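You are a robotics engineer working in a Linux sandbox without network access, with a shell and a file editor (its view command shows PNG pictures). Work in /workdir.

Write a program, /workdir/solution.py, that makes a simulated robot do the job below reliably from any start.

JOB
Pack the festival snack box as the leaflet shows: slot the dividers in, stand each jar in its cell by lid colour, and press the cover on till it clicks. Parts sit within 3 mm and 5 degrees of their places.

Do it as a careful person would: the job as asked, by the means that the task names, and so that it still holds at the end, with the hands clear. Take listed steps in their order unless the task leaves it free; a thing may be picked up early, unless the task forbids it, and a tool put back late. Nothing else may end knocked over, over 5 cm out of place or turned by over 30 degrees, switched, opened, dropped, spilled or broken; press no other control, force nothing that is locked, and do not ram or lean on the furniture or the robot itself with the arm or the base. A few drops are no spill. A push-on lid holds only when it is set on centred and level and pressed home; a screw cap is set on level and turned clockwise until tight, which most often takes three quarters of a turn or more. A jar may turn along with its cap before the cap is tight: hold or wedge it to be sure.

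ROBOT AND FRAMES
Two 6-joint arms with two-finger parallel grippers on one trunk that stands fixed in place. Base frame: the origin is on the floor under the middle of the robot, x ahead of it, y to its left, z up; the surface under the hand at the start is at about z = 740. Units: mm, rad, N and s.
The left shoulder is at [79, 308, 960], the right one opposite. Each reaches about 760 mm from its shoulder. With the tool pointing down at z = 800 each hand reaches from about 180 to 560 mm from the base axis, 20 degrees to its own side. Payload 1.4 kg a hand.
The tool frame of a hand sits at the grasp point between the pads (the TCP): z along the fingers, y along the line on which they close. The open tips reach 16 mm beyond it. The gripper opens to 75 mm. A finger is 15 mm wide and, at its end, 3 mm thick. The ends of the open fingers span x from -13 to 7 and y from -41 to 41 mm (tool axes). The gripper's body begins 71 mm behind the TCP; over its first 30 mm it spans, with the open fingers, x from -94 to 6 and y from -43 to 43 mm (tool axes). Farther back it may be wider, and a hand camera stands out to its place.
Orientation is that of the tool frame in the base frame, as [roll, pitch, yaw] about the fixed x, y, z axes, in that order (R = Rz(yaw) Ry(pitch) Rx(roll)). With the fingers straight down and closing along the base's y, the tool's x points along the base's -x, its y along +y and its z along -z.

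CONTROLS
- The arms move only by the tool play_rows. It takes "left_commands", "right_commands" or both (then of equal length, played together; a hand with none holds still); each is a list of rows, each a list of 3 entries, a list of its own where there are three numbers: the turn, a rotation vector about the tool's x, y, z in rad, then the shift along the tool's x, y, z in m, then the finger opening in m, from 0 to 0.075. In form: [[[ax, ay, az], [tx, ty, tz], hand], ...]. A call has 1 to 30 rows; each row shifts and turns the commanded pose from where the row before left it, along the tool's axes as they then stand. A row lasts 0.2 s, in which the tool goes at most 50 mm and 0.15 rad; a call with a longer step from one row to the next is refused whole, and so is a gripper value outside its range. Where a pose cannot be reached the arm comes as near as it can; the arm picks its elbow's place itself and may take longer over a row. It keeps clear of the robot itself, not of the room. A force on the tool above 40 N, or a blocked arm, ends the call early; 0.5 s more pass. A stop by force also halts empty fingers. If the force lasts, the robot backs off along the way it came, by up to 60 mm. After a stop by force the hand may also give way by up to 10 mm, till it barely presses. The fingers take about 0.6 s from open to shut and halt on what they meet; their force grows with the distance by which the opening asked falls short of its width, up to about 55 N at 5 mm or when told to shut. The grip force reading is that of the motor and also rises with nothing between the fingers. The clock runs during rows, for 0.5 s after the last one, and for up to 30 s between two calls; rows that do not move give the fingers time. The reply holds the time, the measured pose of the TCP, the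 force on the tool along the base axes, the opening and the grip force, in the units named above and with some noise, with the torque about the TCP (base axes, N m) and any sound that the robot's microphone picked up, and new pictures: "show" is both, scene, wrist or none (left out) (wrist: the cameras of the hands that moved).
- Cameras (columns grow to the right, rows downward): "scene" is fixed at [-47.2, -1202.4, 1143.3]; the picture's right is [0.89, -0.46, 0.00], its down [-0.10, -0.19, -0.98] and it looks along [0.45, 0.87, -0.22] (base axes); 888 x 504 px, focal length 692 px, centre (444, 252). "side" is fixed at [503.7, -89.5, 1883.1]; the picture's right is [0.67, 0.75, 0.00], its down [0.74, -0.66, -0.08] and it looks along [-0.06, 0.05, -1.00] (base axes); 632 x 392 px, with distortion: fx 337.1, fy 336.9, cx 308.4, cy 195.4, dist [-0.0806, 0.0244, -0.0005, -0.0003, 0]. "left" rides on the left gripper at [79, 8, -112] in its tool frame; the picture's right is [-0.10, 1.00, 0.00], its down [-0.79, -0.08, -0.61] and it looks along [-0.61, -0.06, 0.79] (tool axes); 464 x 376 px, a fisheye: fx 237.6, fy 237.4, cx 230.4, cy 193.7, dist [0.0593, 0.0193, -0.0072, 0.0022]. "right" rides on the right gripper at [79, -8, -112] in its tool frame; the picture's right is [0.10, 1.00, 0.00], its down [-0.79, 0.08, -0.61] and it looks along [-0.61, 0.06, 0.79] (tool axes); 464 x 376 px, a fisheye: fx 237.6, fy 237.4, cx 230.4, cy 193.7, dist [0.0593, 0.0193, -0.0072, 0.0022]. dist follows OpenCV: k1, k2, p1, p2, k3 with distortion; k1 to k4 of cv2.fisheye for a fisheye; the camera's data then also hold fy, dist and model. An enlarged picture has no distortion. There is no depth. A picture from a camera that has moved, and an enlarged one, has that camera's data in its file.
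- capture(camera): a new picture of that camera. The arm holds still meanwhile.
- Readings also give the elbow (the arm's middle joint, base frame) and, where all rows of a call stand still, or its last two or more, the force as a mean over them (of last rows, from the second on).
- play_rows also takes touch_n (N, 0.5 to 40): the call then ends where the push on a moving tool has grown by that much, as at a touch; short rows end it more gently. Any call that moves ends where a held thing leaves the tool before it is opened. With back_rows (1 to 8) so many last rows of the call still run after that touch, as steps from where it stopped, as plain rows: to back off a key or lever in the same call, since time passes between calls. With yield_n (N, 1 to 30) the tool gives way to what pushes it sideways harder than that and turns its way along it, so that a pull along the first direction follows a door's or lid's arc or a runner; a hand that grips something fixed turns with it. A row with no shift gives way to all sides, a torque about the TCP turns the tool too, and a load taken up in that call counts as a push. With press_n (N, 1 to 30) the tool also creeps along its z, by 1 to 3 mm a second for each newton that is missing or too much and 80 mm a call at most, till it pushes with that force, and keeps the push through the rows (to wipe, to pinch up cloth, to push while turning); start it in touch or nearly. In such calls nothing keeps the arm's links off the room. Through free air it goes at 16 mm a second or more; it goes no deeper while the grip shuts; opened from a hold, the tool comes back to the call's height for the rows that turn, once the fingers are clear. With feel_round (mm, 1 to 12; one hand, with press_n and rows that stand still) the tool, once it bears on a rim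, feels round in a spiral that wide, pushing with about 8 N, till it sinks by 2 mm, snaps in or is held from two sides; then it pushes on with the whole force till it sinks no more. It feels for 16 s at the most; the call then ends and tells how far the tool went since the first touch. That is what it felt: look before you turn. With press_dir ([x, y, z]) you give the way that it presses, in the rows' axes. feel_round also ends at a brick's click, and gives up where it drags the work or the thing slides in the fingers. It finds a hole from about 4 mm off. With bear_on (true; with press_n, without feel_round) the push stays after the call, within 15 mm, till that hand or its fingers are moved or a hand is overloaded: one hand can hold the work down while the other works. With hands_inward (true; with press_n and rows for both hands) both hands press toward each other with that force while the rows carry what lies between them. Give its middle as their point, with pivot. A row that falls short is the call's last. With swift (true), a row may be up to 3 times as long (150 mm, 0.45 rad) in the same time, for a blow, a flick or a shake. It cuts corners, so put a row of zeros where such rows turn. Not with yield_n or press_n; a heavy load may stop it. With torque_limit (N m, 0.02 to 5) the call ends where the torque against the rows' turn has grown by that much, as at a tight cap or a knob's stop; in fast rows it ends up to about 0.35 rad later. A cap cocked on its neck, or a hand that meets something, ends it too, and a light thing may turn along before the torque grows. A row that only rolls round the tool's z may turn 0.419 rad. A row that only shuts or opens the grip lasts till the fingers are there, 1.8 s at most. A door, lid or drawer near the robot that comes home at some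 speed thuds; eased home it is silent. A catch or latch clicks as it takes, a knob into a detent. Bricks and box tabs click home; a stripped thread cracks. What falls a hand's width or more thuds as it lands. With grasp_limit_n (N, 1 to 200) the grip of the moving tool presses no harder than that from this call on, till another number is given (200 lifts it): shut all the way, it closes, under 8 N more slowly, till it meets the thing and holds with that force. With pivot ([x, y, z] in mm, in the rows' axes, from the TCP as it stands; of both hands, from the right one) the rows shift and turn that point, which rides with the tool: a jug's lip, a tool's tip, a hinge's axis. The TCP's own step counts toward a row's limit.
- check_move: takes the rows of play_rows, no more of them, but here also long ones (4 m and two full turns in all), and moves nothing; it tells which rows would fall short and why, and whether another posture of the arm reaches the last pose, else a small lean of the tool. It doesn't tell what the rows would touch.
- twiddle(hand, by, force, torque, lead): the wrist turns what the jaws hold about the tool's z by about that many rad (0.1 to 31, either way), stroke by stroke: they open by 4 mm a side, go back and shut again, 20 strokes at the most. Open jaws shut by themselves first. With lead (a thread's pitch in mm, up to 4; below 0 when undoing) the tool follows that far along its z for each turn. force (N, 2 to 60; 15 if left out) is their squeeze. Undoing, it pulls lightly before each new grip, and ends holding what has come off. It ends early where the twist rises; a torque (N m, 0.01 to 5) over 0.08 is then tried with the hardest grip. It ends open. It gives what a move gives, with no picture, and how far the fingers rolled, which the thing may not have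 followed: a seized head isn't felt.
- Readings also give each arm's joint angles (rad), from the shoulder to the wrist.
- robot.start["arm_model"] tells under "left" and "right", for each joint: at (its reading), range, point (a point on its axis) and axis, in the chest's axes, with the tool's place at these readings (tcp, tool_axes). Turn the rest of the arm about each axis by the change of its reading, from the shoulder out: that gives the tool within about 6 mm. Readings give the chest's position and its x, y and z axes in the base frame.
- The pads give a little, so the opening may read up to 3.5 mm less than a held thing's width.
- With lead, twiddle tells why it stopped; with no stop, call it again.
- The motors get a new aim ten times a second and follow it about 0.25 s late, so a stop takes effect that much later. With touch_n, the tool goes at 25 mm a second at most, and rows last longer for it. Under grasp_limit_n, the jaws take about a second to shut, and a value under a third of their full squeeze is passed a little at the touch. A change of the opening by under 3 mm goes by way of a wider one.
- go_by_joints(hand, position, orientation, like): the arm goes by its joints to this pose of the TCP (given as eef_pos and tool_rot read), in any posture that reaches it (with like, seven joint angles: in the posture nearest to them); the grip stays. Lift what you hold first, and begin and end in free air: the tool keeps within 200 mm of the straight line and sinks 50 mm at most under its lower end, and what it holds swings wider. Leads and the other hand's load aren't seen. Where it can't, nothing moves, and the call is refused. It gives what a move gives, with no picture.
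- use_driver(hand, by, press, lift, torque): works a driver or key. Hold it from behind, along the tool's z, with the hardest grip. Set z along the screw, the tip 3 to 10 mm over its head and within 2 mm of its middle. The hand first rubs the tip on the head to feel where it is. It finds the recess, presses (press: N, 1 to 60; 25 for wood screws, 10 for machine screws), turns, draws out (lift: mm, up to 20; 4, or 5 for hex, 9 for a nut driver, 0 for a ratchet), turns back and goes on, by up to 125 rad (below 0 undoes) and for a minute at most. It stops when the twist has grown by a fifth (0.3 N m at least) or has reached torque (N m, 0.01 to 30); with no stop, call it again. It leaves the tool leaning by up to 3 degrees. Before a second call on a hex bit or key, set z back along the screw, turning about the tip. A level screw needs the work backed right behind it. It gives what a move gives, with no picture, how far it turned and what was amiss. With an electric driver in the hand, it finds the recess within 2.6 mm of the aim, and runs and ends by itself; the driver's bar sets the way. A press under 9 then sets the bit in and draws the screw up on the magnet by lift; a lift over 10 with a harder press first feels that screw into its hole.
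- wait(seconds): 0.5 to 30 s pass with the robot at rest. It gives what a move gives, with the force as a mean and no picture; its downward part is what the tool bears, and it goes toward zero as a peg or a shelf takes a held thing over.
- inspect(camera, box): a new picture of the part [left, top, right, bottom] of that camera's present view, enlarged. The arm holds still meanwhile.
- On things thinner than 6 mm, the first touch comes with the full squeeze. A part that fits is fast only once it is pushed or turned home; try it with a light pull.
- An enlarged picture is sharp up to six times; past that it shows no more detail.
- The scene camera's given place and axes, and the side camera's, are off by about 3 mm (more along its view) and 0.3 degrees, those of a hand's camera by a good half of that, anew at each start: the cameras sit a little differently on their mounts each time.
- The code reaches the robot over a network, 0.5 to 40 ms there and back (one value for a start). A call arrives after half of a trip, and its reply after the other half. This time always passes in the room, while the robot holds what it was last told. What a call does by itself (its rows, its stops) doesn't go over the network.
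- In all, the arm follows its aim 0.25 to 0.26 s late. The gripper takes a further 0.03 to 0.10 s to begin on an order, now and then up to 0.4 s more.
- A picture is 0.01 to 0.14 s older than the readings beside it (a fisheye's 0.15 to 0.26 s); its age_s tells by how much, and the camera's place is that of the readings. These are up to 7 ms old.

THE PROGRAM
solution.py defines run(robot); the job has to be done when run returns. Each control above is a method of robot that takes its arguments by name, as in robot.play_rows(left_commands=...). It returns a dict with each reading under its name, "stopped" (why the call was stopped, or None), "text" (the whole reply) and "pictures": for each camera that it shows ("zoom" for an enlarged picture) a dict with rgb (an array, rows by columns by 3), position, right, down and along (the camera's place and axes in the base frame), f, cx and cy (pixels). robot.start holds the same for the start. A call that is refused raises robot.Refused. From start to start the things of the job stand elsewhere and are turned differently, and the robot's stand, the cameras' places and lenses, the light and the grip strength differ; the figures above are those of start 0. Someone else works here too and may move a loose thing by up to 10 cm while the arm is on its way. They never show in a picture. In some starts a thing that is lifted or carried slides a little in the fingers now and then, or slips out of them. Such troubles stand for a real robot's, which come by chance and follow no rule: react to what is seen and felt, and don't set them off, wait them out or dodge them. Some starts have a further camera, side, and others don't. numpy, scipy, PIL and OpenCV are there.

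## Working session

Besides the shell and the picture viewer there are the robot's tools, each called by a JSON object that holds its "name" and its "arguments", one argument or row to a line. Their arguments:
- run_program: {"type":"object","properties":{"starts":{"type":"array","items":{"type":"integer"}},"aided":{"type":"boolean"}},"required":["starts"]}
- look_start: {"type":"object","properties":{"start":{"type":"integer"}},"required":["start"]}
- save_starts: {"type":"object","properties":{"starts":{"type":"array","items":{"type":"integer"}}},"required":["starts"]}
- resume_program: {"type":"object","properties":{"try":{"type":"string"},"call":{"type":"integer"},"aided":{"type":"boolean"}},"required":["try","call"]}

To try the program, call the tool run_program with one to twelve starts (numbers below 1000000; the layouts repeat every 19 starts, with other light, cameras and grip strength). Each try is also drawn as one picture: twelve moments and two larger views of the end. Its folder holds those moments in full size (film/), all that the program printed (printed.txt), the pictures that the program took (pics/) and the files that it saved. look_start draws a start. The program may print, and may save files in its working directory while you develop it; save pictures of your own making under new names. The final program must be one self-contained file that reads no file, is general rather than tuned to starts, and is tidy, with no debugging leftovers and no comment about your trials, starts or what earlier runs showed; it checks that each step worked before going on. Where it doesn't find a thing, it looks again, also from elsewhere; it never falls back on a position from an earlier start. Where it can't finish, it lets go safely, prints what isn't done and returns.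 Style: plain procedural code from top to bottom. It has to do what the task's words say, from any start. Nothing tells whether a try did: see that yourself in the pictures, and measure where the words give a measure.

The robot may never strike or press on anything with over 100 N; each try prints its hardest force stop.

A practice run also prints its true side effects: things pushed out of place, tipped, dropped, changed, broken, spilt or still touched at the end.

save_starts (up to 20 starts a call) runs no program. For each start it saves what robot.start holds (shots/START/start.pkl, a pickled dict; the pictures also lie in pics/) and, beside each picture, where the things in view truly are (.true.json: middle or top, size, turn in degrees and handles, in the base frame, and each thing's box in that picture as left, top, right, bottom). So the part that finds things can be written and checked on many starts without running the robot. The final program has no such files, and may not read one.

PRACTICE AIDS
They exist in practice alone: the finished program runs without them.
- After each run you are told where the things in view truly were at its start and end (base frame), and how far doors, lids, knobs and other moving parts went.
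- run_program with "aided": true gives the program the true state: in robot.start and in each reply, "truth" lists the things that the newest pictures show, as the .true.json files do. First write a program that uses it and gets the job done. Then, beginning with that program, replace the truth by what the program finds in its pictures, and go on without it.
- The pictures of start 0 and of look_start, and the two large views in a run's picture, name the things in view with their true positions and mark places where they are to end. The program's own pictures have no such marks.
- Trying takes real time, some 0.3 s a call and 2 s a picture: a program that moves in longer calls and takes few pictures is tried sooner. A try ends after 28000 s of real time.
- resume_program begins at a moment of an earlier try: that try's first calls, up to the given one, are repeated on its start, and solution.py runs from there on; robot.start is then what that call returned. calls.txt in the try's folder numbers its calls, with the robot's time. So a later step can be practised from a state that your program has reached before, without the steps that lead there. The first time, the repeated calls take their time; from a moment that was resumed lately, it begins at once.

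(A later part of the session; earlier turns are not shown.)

```bash
cd /workdir && cat build.sh && wc -l src/* && cat src/p1_geometry.py src/p2_shapes.py
```

```text
#!/bin/sh
# dev build by default; "final" strips the tracing
cd /workdir
if [ "$1" = final ]; then cat src/p*.py | grep -v '# DEV$' > solution.py; else cat src/p*.py my/dev.py $1 > solution.py; fi
python3 -c "compile(open('solution.py').read(),'s','exec')"
  146 src/p1_geometry.py
  135 src/p2_shapes.py
  127 src/p3_vision.py
  180 src/p4_filter.py
  219 src/p5_motion.py
  176 src/p6_find.py
   64 src/p7_plan.py
  214 src/p8_steps.py
 1261 total
"""Packs the festival snack box: dividers, jars by lid colour, cover.

The hand cameras measure the parts by fitting their outlines. One Kalman filter holds the places of all
parts together with the errors of both arms' readings. Units are mm, rad and N.
"""
import itertools

import cv2
import numpy as np
from scipy.linalg import block_diag
from scipy.ndimage import correlate1d
from scipy.spatial import ConvexHull
from scipy.spatial.transform import Rotation

HANDS = ('left', 'right')
SIDE = {'left': 1.0, 'right': -1.0}
OTHER = {'left': 'right', 'right': 'left'}


# ---------------------------------------------------------------- frames

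def rot(v):
    return cv2.Rodrigues(np.array(v, float))[0]


def rotvec(R):
    return Rotation.from_matrix(R).as_rotvec()


def frame(R, p):
    T = np.eye(4)
    T[:3, :3], T[:3, 3] = R, p
    return T


def inv(T):
    return frame(T[:3, :3].T, -T[:3, :3].T @ T[:3, 3])


def shift(x=0.0, y=0.0, z=0.0, yaw=0.0):
    return frame(rot([0, 0, yaw]), [x, y, z])


def apply(T, P):
    return np.asarray(P, float) @ T[:3, :3].T + T[:3, 3]


def twist(v):
    return frame(rot(v[3:]), v[:3])


def untwist(T):
    return np.r_[T[:3, 3], rotvec(T[:3, :3])]


def adjoint(T):
    """Carries a small shift and turn from the frame T into the frame in which T is given."""
    x, y, z = T[:3, 3]
    A = np.zeros((6, 6))
    A[:3, :3] = A[3:, 3:] = T[:3, :3]
    A[:3, 3:] = np.array([[0, -z, y], [z, 0, -x], [-y, x, 0]]) @ T[:3, :3]
    return A


def yaw_of(T):
    return np.arctan2(T[1, 0], T[0, 0])


def length(v, axis=None):
    return np.linalg.norm(v, axis=axis)


# ---------------------------------------------------------------- the arms' kinematics

SHOULDER = {hand: np.array([60.0, 300.0 * SIDE[hand], 960.0]) for hand in HANDS}
LINKS = np.array([[0, 0, 0], [20, 0, 0], [0, 0, 264], [245, 0, 60], [0, 0, -74], [0, 0, 0]], float)
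AXES = np.array([[0, 0, 1], [0, 1, 0], [0, 1, 0], [0, 1, 0], [1, 0, 0], [0, 0, 1]], float)
TOOL_DOWN = np.diag([-1.0, 1.0, -1.0])
FLANGE = frame(TOOL_DOWN, [-44, 0, -166.3])
PAD = np.array([0.0, 0.0, 8.0])       # the point between the pads that is put on a part, in the tool's frame
LONGEST_SPAN = 513.5
JOINT_RANGE = np.radians([[-100, -60, -60, -82, -80, -112], [100, 100, 65, -7, 80, 112]])


def tool_axes(heading, tilt=0.0, lean=0.0):
    """heading: the way from the camera to the fingers; tilt: fingers swung that way; lean: swung to its left."""
    return rot([0, 0, heading]) @ rot([lean, 0, 0]) @ rot([0, -tilt, 0]) @ TOOL_DOWN


def link_frames(hand, q):
    frames = [frame(np.eye(3), SHOULDER[hand])]
    for link, axis, angle in zip(LINKS, AXES, q):
        frames.append(frames[-1] @ frame(rot(axis * angle), link))
    return np.array(frames[1:] + [frames[-1] @ FLANGE])


def forward(hand, q):
    return link_frames(hand, q)[-1]


def inverse(hand, T):
    """The joint angles for a tool pose. A pose out of reach is drawn in toward the shoulder."""
    wrist = (T @ inv(FLANGE))[:3, 3] - SHOULDER[hand]
    swing = np.arctan2(wrist[1], wrist[0])
    M = rot([0, 0, -swing]) @ T[:3, :3] @ TOOL_DOWN
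    pitch, lean, roll = np.arctan2(M[0, 2], M[2, 2]), -np.arcsin(M[1, 2]), np.arctan2(M[1, 0], M[1, 1])
    out = length(wrist[:2]) - LINKS[1, 0] - LINKS[4, 2] * np.sin(pitch)
    up = wrist[2] - LINKS[4, 2] * np.cos(pitch)
    out = min(out, np.sqrt(max(LONGEST_SPAN ** 2 - up ** 2, 0)))
    span, upper, fore = np.hypot(out, up), length(LINKS[2]), length(LINKS[3])
    at_shoulder = np.arccos(np.clip((upper ** 2 + span ** 2 - fore ** 2) / (2 * upper * span), -1, 1))
    at_wrist = np.arccos(np.clip((fore ** 2 + span ** 2 - upper ** 2) / (2 * fore * span), -1, 1))
    shoulder = np.pi / 2 - np.arctan2(up, out) - at_shoulder
    forearm = at_wrist - np.arctan2(up, out) + np.arctan2(LINKS[3, 2], LINKS[3, 0])
    return np.array([swing, shoulder, forearm - shoulder, pitch - forearm, lean, roll])


def jacobian(hand, q, point=(0, 0, 0)):
    """Shift of a point of the tool and turn of the tool, in base axes, for each joint."""
    frames = link_frames(hand, q)
    axes = np.einsum('nij,nj->ni', frames[:6, :3, :3], AXES)
    return np.c_[np.cross(axes, apply(frames[-1], point) - frames[:6, :3, 3]), axes].T


def weight_torques(hand, q):
    """Rough torques of the arm's own weight on its joints, in N m."""
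    frames = link_frames(hand, q)
    centres = np.vstack([frames[2:5, :3, 3], apply(frames[5], [0, 0, -70])])
    weights = np.outer([15, 10, 5, 7], [0, 0, -0.001])
    return np.array([np.cross(centres - T[:3, 3], weights)[max(j - 2, 0):].sum(0) @ T[:3, :3] @ AXES[j]
                     for j, T in enumerate(frames[:6])])


def band(hand, q):
    """The joints stick until the command leads them by this much."""
    return np.radians([0.48, 0.38 + 0.11 * weight_torques(hand, q)[1], 1.03, 0.9, 0.78, 0.83])


def read_joints(reply, hand):
    """The joint angles of a reply, counted as above, and refined by the finer reading of the tool's place."""
    q = np.delete(np.array(reply[hand + '_joint angles'], float), 2) - np.array([0, 0, 1, 1, 1, 0]) * np.pi / 2
    q *= [-SIDE[hand], 1, 1, 1, SIDE[hand], SIDE[hand]]
    J = jacobian(hand, q)[:3]
    return q + J.T @ np.linalg.solve(J @ J.T + np.eye(3) * 140.0 ** 2, reply[hand + '_eef_pos'] - forward(hand, q)[:3, 3])


# ---------------------------------------------------------------- the parts of the kit

BOARD = 752.0                 # height given to the surface under the box; the arms are calibrated against it
BOX = (89.5, 118.6, 33.0)     # half depth, half width, height
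FLOOR = 4.0
PITCH = 58.0
CELLS = PITCH * np.array([(x, y) for x in (1, 0, -1) for y in (1.5, 0.5, -0.5, -1.5)])
JAR = (22.0, 52.0)            # radius, height
HALF_LENGTH = {'long': 115.5, 'short': 86.5}
DIVIDER_HEIGHT = 28.0
COVER = (93.8, 123.3, 37.0)
LEDGE = 8.0                   # height of the ledges by which the cover rests on the box
KNOB_TOP = 64.0
COLOURS = ('red', 'green', 'yellow', 'blue')

# Usual, lowest and highest tint (log R/G, log G/B) of each material.
PAINT = {
    'board':  ((0.03, 0.12), (-0.2, -0.2), (0.3, 0.5)),
    'ivory':  ((0.05, 0.2), (-0.15, -0.15), (0.3, 0.8)),
    'bright': ((0.05, 0.15), (-0.15, -0.15), (0.3, 0.7)),
    'maroon': ((0.95, 0.15), (0.35, -0.4), (2.6, 1.2)),
    'gold':   ((0.25, 1.0), (-0.05, 0.3), (0.55, 2.5)),
    'orange': ((0.7, 1.0), (0.3, 0.3), (1.2, 2.5)),
    'red':    ((1.2, 0.0), (0.25, -0.4), (2.8, 0.5)),
    'green':  ((-0.9, 0.55), (-2.8, 0.05), (-0.15, 1.6)),
    'blue':   ((-0.6, -0.8), (-2.0, -2.0), (0.0, -0.15)),
    'yellow': ((0.2, 1.4), (-0.05, 0.35), (0.5, 3.0)),
    'brown':  ((0.3, 0.35), (-0.3, -0.3), (1.0, 1.5)),
    'hand':   ((0.05, 0.05), (-0.3, -0.3), (0.5, 0.8)),
}
PAINT_NUMBER = {paint: number for number, paint in enumerate(PAINT)}
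USUAL, LOWEST, HIGHEST = np.array(list(PAINT.values())).transpose(1, 0, 2)


def solid(points, paint, traced=True, spacing=4.0):
    """A convex piece. Its marks lie along its edges: place, direction and the normals of the two faces."""
    points = np.array(points, float)
    hull = ConvexHull(points)
    normals, marks = hull.equations[:, :3], []
    for i, neighbours in enumerate(hull.neighbors if traced else []):
        for k, j in enumerate(neighbours):
            if i < j and normals[i] @ normals[j] < 0.9999:
                a, b = points[np.delete(hull.simplices[i], k)]
                count = int(length(b - a) / spacing + 0.7)
                marks += [np.r_[a + (n + 0.5) / count * (b - a), (b - a) / length(b - a), normals[i], normals[j]]
                          for n in range(count)]
    planes = hull.equations[np.unique(hull.equations.round(4) + 0.0, axis=0, return_index=True)[1]]
    return dict(points=points, planes=planes, paint=PAINT_NUMBER[paint], marks=np.reshape(marks, (-1, 12)),
                middle=points.mean(0), radius=length(points - points.mean(0), 1).max())


def corners(xs, ys, zs):
    return np.array(list(itertools.product(xs, ys, zs)), float)


def rings(*sizes):
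    turn = np.arange(32) * np.pi / 16
    return np.vstack([np.c_[r * np.cos(turn), r * np.sin(turn), np.full(32, z)] for r, z in sizes])


def box_shape(x=BOX[0], y=BOX[1], top=BOX[2], wall=2.5, rib=4.85, deep=5.5, floor=FLOOR):
    shape = [solid(corners((-x, x), (-y, y), (0, floor)), 'gold', False)]
    for s in (-1, 1):
        shape += [solid(corners((s * x, s * (x - wall)), (-y, y), (floor, top)), 'maroon'),
                  solid(corners((-x, x), (s * y, s * (y - wall)), (floor, top)), 'maroon'),
                  solid(corners((s * x, s * (x + 10)), (-62, 62), (0, 6.5)), 'hand', False),
                  solid(corners((-54, 54), (s * y, s * (y + 10)), (0, 6.5)), 'hand', False)]
        for side in (-1, 1):
            cut = [(side * u, z) for u, z in ((1.8, floor), (rib, floor), (rib, top), (4.2, top), (1.8, top - 4))]
            shape += [solid([(s * (x - wall - d), at + u, z) for u, z in cut for d in (0, deep)], 'gold')
                      for at in (-PITCH, 0, PITCH)]
            shape += [solid([(at + u, s * (y - wall - d), z) for u, z in cut for d in (0, deep)], 'gold')
                      for at in (-PITCH / 2, PITCH / 2)]
    return shape


def jar_shape(colour, radius=JAR[0], neck=39.6, top=JAR[1], bevel=1.5, flat=20.0):
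    return [solid(rings((radius, neck), (radius, top - bevel), (flat, top)), colour),
            solid(rings((20.5, 0), (20.5, neck)), 'brown', False)]


def plate(cut, paint):
    return solid([(x, y, z) for x, z in cut for y in (-1.5, 1.5)], paint)


def long_shape(end=HALF_LENGTH['long'], top=DIVIDER_HEIGHT, mouth=3.8, bevel=2.5):
    shape = [plate([(s * x, z) for s in (-1, 1) for x, z in ((end - bevel, 0), (end, bevel), (end, 14))], 'ivory')]
    for a, b in itertools.pairwise((-2 * end, -PITCH, 0, PITCH, 2 * end)):
        cut = [(np.clip(x, -end, end), z) for u, z in ((1.8, 14), (1.8, top - 2.5), (mouth, top - 0.1), (mouth, top))
               for x in (a + u, b - u)]
        shape += [plate(cut[:6], 'ivory'), plate(cut[4:], 'bright')]
    return shape


def short_shape(end=HALF_LENGTH['short'], top=DIVIDER_HEIGHT, bevel=2.5, notch=2.0):
    shape = [plate([(x, z) for x in (-end, end) for z in (14, top)], 'orange'),
             plate([(s * (PITCH / 2 - notch), z) for s in (-1, 1) for z in (0, 14)], 'orange')]
    cut = ((PITCH / 2 + notch, 14), (PITCH / 2 + notch, 0), (end - bevel, 0), (end, bevel), (end, 14))
    return shape + [plate([(s * x, z) for x, z in cut], 'orange') for s in (-1, 1)]


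def cover_shape(x=COVER[0], y=COVER[1], roof=COVER[2], top=KNOB_TOP, wall=3.2, band=4.4, head=14.9, stem=9.0, thick=9.6):
    shape = [solid(rings((stem, top - thick - 4), (head, top - thick), (head, top - 1.5), (head - 1.5, top)), 'gold', spacing=3),
             solid(rings((stem, roof + 4), (stem, top - thick - 4)), 'gold'),
             solid(rings((14, roof), (stem, roof + 4)), 'gold')]
    for s in (-1, 1):
        shape += [solid(corners((s * x, s * (x - wall)), (-y, y), (0, band)), 'gold'),
                  solid(corners((-x, x), (s * y, s * (y - wall)), (0, band)), 'gold'),
                  solid(corners((s * (x - wall), s * (x - 6)), (-58, 58), (LEDGE, LEDGE + 1)), 'gold')]
    return shape


def hand_shape(gap):
    """What a hand hides in the pictures, with a margin."""
    shape = [solid(corners((-94, 8), (-58, 58), (-110, -68)), 'hand', False),
             solid(corners((-84, -4), (-40, 40), (-270, -110)), 'hand', False)]
    for s in (-1, 1):
        tip = corners((-5, 8), (s * (gap / 2 - 2), s * (gap / 2 + 5)), (18,))
        root = corners((-70, 8), (s * (gap / 2 - 1), s * (gap / 2 + 32)), (-70,))
        shape.append(solid(np.vstack([tip, root]), 'hand', False))
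    return shape


SHAPES = dict(box=box_shape(), long=long_shape(), short=short_shape(), cover=cover_shape(),
              **{colour: jar_shape(colour) for colour in COLOURS})
# The block that each kind fills, the corners of its underside, and the pieces of it that a hand must keep off.
BLOCK = {kind: solid(corners((-x, x), (-y, y), (0, z)), 'board', False) for kind, (x, y, z) in dict(
    box=BOX, cover=COVER, **{kind: (end, 1.5, DIVIDER_HEIGHT) for kind, end in HALF_LENGTH.items()}).items()}
BLOCK.update(dict.fromkeys(COLOURS, solid(rings((JAR[0], 0), JAR)[::2], 'board', False)))
FEET = {kind: block['points'][block['points'][:, 2] == 0] for kind, block in BLOCK.items()}
BULK = {kind: [block] for kind, block in BLOCK.items()}
BULK.update(cover=[BLOCK['cover'], SHAPES['cover'][0]],
            box=[piece for piece in SHAPES['box'] if piece['paint'] == PAINT_NUMBER['maroon']])
```

```bash
cd /workdir && cat src/p3_vision.py src/p4_filter.py
```

```text
# ---------------------------------------------------------------- fitting a shape to a picture

def project(pic, P):
    return P[..., :2] / np.maximum(P[..., 2:], 1e-3) * pic['f'] + pic['centre']


def in_picture(pic, uv, margin=4):
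    return np.all((uv > margin) & (uv < np.array(pic['rgb'].shape[1::-1]) - 1 - margin), -1)


def sample(image, uv):
    uv = np.clip(uv, -1e4, 1e4).astype(np.float32)
    return cv2.remap(image, uv[..., 0], uv[..., 1], cv2.INTER_LINEAR, borderMode=cv2.BORDER_REPLICATE)


def tint(rgb):
    return -np.diff(np.log(rgb + 8.0))


def likeness(tints, paint):
    odd = np.maximum(np.maximum(LOWEST[paint] - tints, tints - HIGHEST[paint]), 0).sum(-1)
    return np.exp(-(odd / 0.15) ** 2)


def cast(pic, scene, uv):
    """The paint and the number of the solid that each pixel sees. scene: (pose in the camera's frame, shape) pairs."""
    rays = np.c_[(uv - pic['centre']) / pic['f'], np.ones(len(uv))]
    unit = rays / length(rays, 1)[:, None]
    depth, paint, owner = np.full(len(uv), 1e6), np.zeros(len(uv), int), np.full(len(uv), -1)
    for number, (T, piece) in enumerate((T, piece) for T, shape in scene for piece in shape):
        middle = apply(T, piece['middle'])
        near = np.flatnonzero((unit @ middle) ** 2 > middle @ middle - piece['radius'] ** 2)
        if len(near):
            normals = piece['planes'][:, :3] @ T[:3, :3].T
            slope = rays[near] @ normals.T + 1e-12
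            meet = (normals @ T[:3, 3] - piece['planes'][:, 3]) / slope
            enter = np.where(slope < 0, meet, -1e9).max(1)
            hit = (enter > 0) & (enter < np.where(slope > 0, meet, 1e9).min(1)) & (enter < depth[near])
            depth[near[hit]], paint[near[hit]], owner[near[hit]] = enter[hit], piece['paint'], number
    return paint, owner


def outline(pic, T, shape, others):
    """The visible marks on a shape's outline: places, pixels, outward normals, and the paints inside and outside."""
    marks = np.vstack([np.c_[piece['marks'], np.full(len(piece['marks']), i)] for i, piece in enumerate(shape)])
    view = marks[:, :3] - inv(T)[:3, 3]
    P = apply(T, marks[:, :3])
    uv = project(pic, P)
    keep = (np.sum(view * marks[:, 6:9], 1) * np.sum(view * marks[:, 9:12], 1) < 0) & (P[:, 2] > 20) & in_picture(pic, uv)
    marks, view, uv = marks[keep], view[keep], uv[keep]
    across = np.cross(view, marks[:, 3:6])
    across *= np.sign(np.sum(across * (marks[:, 6:9] + marks[:, 9:12]), 1))[:, None]
    normal = (across @ T[:3, :3].T)[:, :2]
    normal /= length(normal, 1)[:, None] + 1e-9
    seen = cast(pic, [(T, shape)] + others, np.vstack([uv + k * normal for k in (-1.6, -0.2, 0.5, 2.5)]))
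    paint, owner = (a.reshape(4, len(uv)) for a in seen)
    keep = ((owner[1] == marks[:, 12]) & (paint[0] == paint[1]) & (paint[1] != paint[2]) & (paint[2] == paint[3])
            & (paint[2] != PAINT_NUMBER['hand']))
    return marks[keep, :3], uv[keep], normal[keep], paint[1, keep], paint[2, keep]


def edge_scores(pic, uv, normal, inner, outer, reach):
    """How well each place along the normals looks like the step from the inner paint to the outer, and where it lies."""
    steps = np.arange(-reach - 3, reach + 4)
    line = uv[:, None] + steps[:, None] * normal[:, None]
    along = normal[:, None, ::-1] * [1, -1]
    rgb = np.mean([sample(pic['rgb'], line + k * along) for k in (-1.5, -0.5, 0.5, 1.5)], 0)
    inside, outside = (rgb[:, 1:-5] + rgb[:, 2:-4]) / 2, (rgb[:, 4:-2] + rgb[:, 5:-1]) / 2
    way = (USUAL[inner] - USUAL[outer]) * [1, 0.6]
    step = np.sum((tint(inside) - tint(outside)) * (way / (length(way, 1)[:, None] + 1e-9))[:, None], 2)
    brighter = np.log((inside.sum(2) + 24) / (outside.sum(2) + 24))
    pale = length(way, 1) < 0.1
    step[pale] = np.where((inner == PAINT_NUMBER['bright'])[:, None], brighter, np.abs(brighter))[pale]
    score = (np.tanh(np.maximum(step - 0.04, 0) / 0.2) * likeness(tint(inside), inner[:, None])
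             * (0.6 + 0.4 * likeness(tint(outside), outer[:, None])))
    slope = correlate1d(length(rgb[:, 2:] - rgb[:, :-2], 2), [0.2, 0.6, 0.2], axis=1)
    before, here, after = slope[:, 1:-3], slope[:, 2:-2], slope[:, 3:-1]
    peak = (here >= before) & (here > after)
    return score * peak, steps[3:-3] + peak * 0.5 * (before - after) / np.minimum(before - 2 * here + after, -1e-6)


def best_match(score, J, z, scale):
    """A search by a shrinking cloud of guesses for the change of z that puts most marks on an edge."""
    rng = np.random.default_rng(0)
    score, J = score[::len(J) // 250 + 1], J[::len(J) // 250 + 1]
    cloud = rng.normal(size=(1500, len(z))) * 1.3 * scale
    for blur in np.geomspace(max(0.35 * np.median(length(J, 1)) * scale, 1.2), 1.0, 6):
        width = int(2 * blur) + 1
        padded = np.pad(score, ((0, 0), (width + 1, width + 1)))
        soft = np.max([np.roll(padded, k, 1) * np.exp(-0.5 * (k / blur) ** 2) for k in range(-width, width + 1)], 0)
        at = np.clip(np.rint(cloud @ J.T).astype(int) + soft.shape[1] // 2, 0, soft.shape[1] - 1)
        merit = soft[np.arange(len(J)), at].mean(1) - 0.004 * np.sum((z + cloud) ** 2, 1)
        best = cloud[np.argsort(-merit)[:60]]
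        pick = rng.integers(60, size=(3, 900))
        cloud = np.vstack([best, best[pick[0] // 3] + 0.5 * (best[pick[1]] - best[pick[2]])])
    return best[0]


def fit(pic, T, shape, others, spread):
    """Moves a shape from T (camera's frame) onto its outline, by z times the columns of spread (one sigma each).

    Gives z, the information on it, and the share and the count of the marks that lie on an edge.
    """
    unit = np.eye(spread.shape[1])
    z = np.zeros(len(unit))
    for scale in (1.0, 0.3, 0, 0):
        X, uv, normal, inner, outer = outline(pic, T @ twist(spread @ z), shape, others)
        if len(X) < 8:
            return dict(z=z, info=0 * unit, share=0.0, count=0, marks=len(X))
        J = np.stack([np.sum((project(pic, apply(T @ twist(spread @ (z + 0.01 * e)), X)) - uv) * normal, 1) / 0.01
                      for e in unit], 1)
        sway = np.percentile(length(J, 1), 70) * scale
        score, exact = edge_scores(pic, uv, normal, inner, outer, int(np.clip(3 * sway + 3, 6, 90)))
        dz = best_match(score, J, z, scale) if sway > 0.8 else 0 * z
        rows, noise = np.arange(len(X)), 0.5 ** 2 * max(1.0, len(X) / 25)
        for slack in (3.0, 2.0, 1.5, 1.2, 1.0):
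            miss = exact - (J @ dz)[:, None]
            k = np.argmax(score * np.exp(-0.5 * (miss / (1.5 * slack)) ** 2), 1)
            weight = score[rows, k] / (1 + (miss[rows, k] / slack) ** 2) ** 2
            info = J.T @ (J * weight[:, None]) / noise
            dz = np.linalg.solve(info + unit, J.T @ (weight * exact[rows, k]) / noise - z)
        z = z + dz
    good = (score[rows, k] > 0.2) & (np.abs(exact[rows, k] - J @ dz) < 1.5)
    pic['dbg'] = (uv + normal * (J @ dz)[:, None], good, X, exact[rows, k] - J @ dz, inner, outer, normal)  # DEV
    return dict(z=z, info=info, share=good.mean(), count=int(good.sum()), marks=len(X))


# ---------------------------------------------------------------- what is known: the Kalman filter

# A joint's true angle differs from its reading by terms that go with: nothing, the load, the angle, the lead, chance.
JOINT_TERMS = np.radians([[0] * 6, [0] * 6, [0] * 6, [-0.2, -0.1, -0.11, -0.12, -0.17, -0.15], [0] * 6]).ravel()
JOINT_SIGMA = np.radians([[1.7] * 6, [0, 0.1, 0.1, 0.6, 0.6, 0], [0.4] * 6, [0.06] * 6, [0.15] * 6]).ravel()
SLIDE = [3.0, 0.3, 3.0, 0.01, 0.05, 0.01]


def camera_frame(shot):
    return frame(Rotation.from_matrix(np.c_[shot['right'], shot['down'], shot['along']]).as_matrix(), shot['position'])


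def new_world(robot):
    w = dict(robot=robot, arm={}, value={}, at={}, parent={}, P=np.zeros((0, 0)),
             wanted={}, kind={}, doubts={}, lost_at={}, packed={}, layout=[], clicks=0)
    for hand in HANDS:
        q = read_joints(robot.start, hand)
        lens = inv(forward(hand, q)) @ camera_frame(robot.start['pictures'][hand])
        w['arm'][hand] = dict(q=q, command=forward(hand, q), lead=np.zeros(6), gap=75.0, width=75.0, lens=lens, holds=None,
                              weight=0.0)
        set_state(w, hand + ' shoulder', shift(*SHOULDER[hand]), [4, 4, 10, 0.004, 0.004, 0.004])
        set_state(w, hand + ' joints', JOINT_TERMS.copy(), JOINT_SIGMA)
        set_state(w, hand + ' camera', lens, [1.8, 1.8, 2.2, 0.004, 0.004, 0.004], hand)
    return w


def set_state(w, name, value, sigma, parent=None, H=None):
    """Gives an entry a new value with this uncertainty, beside what it takes over from other entries through H."""
    if name not in w['at']:
        w['at'][name] = slice(len(w['P']), len(w['P']) + len(sigma))
        w['P'] = np.pad(w['P'], (0, len(sigma)))
    at, P = w['at'][name], w['P']
    H = np.zeros((len(sigma), len(P))) if H is None else H
    shared = H @ P
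    P[at], P[:, at] = shared, shared.T
    P[at, at] = shared @ H.T
    w['value'][name], w['parent'][name] = value, parent
    loosen(w, name, sigma)


def loosen(w, name, sigma):
    """Adds uncertainty to an entry: in its own axes, or for a held part in those of the tool, about the pads."""
    spread = np.diag(sigma)
    if name in w['kind'] and w['parent'][name]:
        spread = adjoint(inv(w['value'][name]) @ shift(*PAD)) @ spread
    w['P'][w['at'][name], w['at'][name]] += spread @ spread.T


def joint_terms(hand, q, lead):
    factors = (np.ones(6), weight_torques(hand, q) - [0, 10, 6, 0, 0, 0], q, np.clip(lead / band(hand, q), -1, 1), np.ones(6))
    return np.hstack([np.diag(factor) for factor in factors])


def locate(w, name):
    """The pose of a hand, a camera or a part, and how it moves, in its own axes, with the filter's entries."""
    if name is None:
        return np.eye(4), np.zeros((6, len(w['P'])))
    if name in HANDS:
        terms = joint_terms(name, w['arm'][name]['q'], w['arm'][name]['lead'])
        q = w['arm'][name]['q'] + terms @ w['value'][name + ' joints']
        parent, at, own = name + ' shoulder', w['at'][name + ' joints'], shift(*-SHOULDER[name]) @ forward(name, q)
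        moves = block_diag(own[:3, :3].T, own[:3, :3].T) @ jacobian(name, q) @ terms
    else:
        parent, at, own, moves = w['parent'][name], w['at'][name], w['value'][name], np.eye(6)
    T, H = locate(w, parent)
    H = adjoint(inv(own)) @ H
    H[:, at] += moves
    return T @ own, H


def pose(w, name):
    return locate(w, name)[0]


def relate(w, seen_from, name):
    (A, HA), (B, HB) = locate(w, seen_from), locate(w, name)
    return inv(A) @ B, HB - adjoint(inv(B) @ A) @ HA


def set_by_box(w, name, place, sigma):
    """A part rests at this place in the box's frame."""
    T, H = locate(w, 'box')
    set_state(w, name, T @ place, sigma, H=adjoint(inv(place)) @ H)


def place_of(w, name):
    return inv(pose(w, 'box')) @ pose(w, name)


def correct(w, H, spread, z, info):
    """Takes in a measurement: what H describes was found at spread @ z, where spread @ spread.T was its covariance."""
    gain = w['P'] @ H.T @ np.linalg.inv(spread).T
    unit = np.eye(len(z))
    P = w['P'] - gain @ (unit - np.linalg.inv(unit + info)) @ gain.T
    w['P'] = (P + P.T) / 2
    change = gain @ z
    for name, value in w['value'].items():
        step = change[w['at'][name]]
        w['value'][name] = value @ twist(step) if value.ndim == 2 else value + step


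def note_joints(w, hand, q, lead):
    """Takes in a new posture; the chance term of the joints' errors fades with the way gone."""
    arm = w['arm'][hand]
    kept = np.exp(-0.03 - length(q - arm['q']) / 0.6)
    at = slice(w['at'][hand + ' joints'].stop - 6, w['at'][hand + ' joints'].stop)
    w['value'][hand + ' joints'][-6:] *= kept
    w['P'][at] *= kept
    w['P'][:, at] *= kept
    w['P'][at, at] += np.diag(JOINT_SIGMA[-6:] ** 2) * (1 - kept ** 2)
    arm.update(q=q, lead=lead)


def scene_of(w, pic, without=None):
    """All known parts and both hands in the camera's frame."""
    to_camera = inv(pose(w, pic['camera']) @ pic['turn'])
    return ([(to_camera @ pose(w, name), SHAPES[kind]) for name, kind in w['kind'].items() if name != without]
            + [(to_camera @ pose(w, hand), pic['hands'][hand]) for hand in HANDS])


def measure(w, pic, name, share=None, count=10, surprise=6.0):
    """Looks for a part near its known place. Where enough of its outline is there, the filter takes that in."""
    T, H = relate(w, pic['camera'], name)
    blur = np.diag([0.15, 0.15, 0.15, 0.001, 0.001, 0.001]) ** 2
    spread = np.linalg.cholesky(H @ w['P'] @ H.T + blur)
    found = fit(pic, inv(pic['turn']) @ T, SHAPES[w['kind'][name]], scene_of(w, pic, name), spread)
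    share = share or (0.6 if w['kind'][name] in COLOURS else 0.45)
    seen = found['share'] >= share and found['count'] >= count and length(found['z']) < surprise
    pic.setdefault('fits', []).append((name, seen, found, pic.pop('dbg', None)))  # DEV
    if seen:
        correct(w, H, spread, found['z'], found['info'])
        pic['seen'].add(name)
    elif found['marks'] >= 25 and found['share'] < 0.35 and length(T[:3, 3]) < 400:
        pic['missed'].add(name)
    return seen


def measure_all(w, pic):
    """Measures every known part, the box first. A held part that is not where it was may have slid in the fingers."""
    eye = pose(w, pic['camera'])[:3, 3]
    for name in sorted(w['kind'], key=lambda name: (name != 'box', length(pose(w, name)[:3, 3] - eye))):
        if not w['parent'][name]:
            measure(w, pic, name)
        elif not measure(w, pic, name, surprise=3.5):
            loosen(w, name, SLIDE)
            measure(w, pic, name)


def picture_of(w, hand, shot):
    arm = w['arm'][hand]
    return dict(rgb=shot['rgb'].astype(np.float32), f=shot['f'], centre=np.array([shot['cx'], shot['cy']]) - 0.5,
                camera=hand + ' camera', turn=inv(forward(hand, arm['q']) @ arm['lens']) @ camera_frame(shot),
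                hands={h: hand_shape(w['arm'][h]['width']) for h in HANDS}, seen=set(), missed=set())


def forget(w, name):
    w['lost_at'][name] = np.r_[pose(w, name)[:2, 3], BOARD]
    del w['kind'][name]


def look(w, hand, toward=None, half=150):
    """Takes a picture with a hand's camera, measures the known parts in it and looks for the missing ones."""
    whole = w['robot'].start['pictures'][hand]
    middle = np.array([whole['cx'], 0])
    if toward is not None:
        ray = apply(inv(pose(w, hand + ' camera')), toward)
        middle = [whole['cx'], whole['cy']] + whole['f'] * np.arccos(ray[2] / length(ray)) * ray[:2] / (length(ray[:2]) + 1e-9)
    u, v = np.clip(middle, half, np.array(whole['rgb'].shape[1::-1]) - half).astype(int).tolist()
    reply = w['robot'].inspect(camera=hand, box=[u - half, v - half, u + half, v + half])
    pic = picture_of(w, hand, reply['pictures']['zoom'])
    measure_all(w, pic)
    w['doubts'].update(dict.fromkeys(pic['seen'], 0))
    for name in sorted(pic['missed'] - pic['seen'] - {'box'} - set(w['packed'])):
        w['doubts'][name] += 2 if w['kind'][name] in COLOURS else 1
        if w['doubts'][name] >= 2 and not w['parent'][name]:
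            forget(w, name)
    discover(w, pic)
    return pic
```

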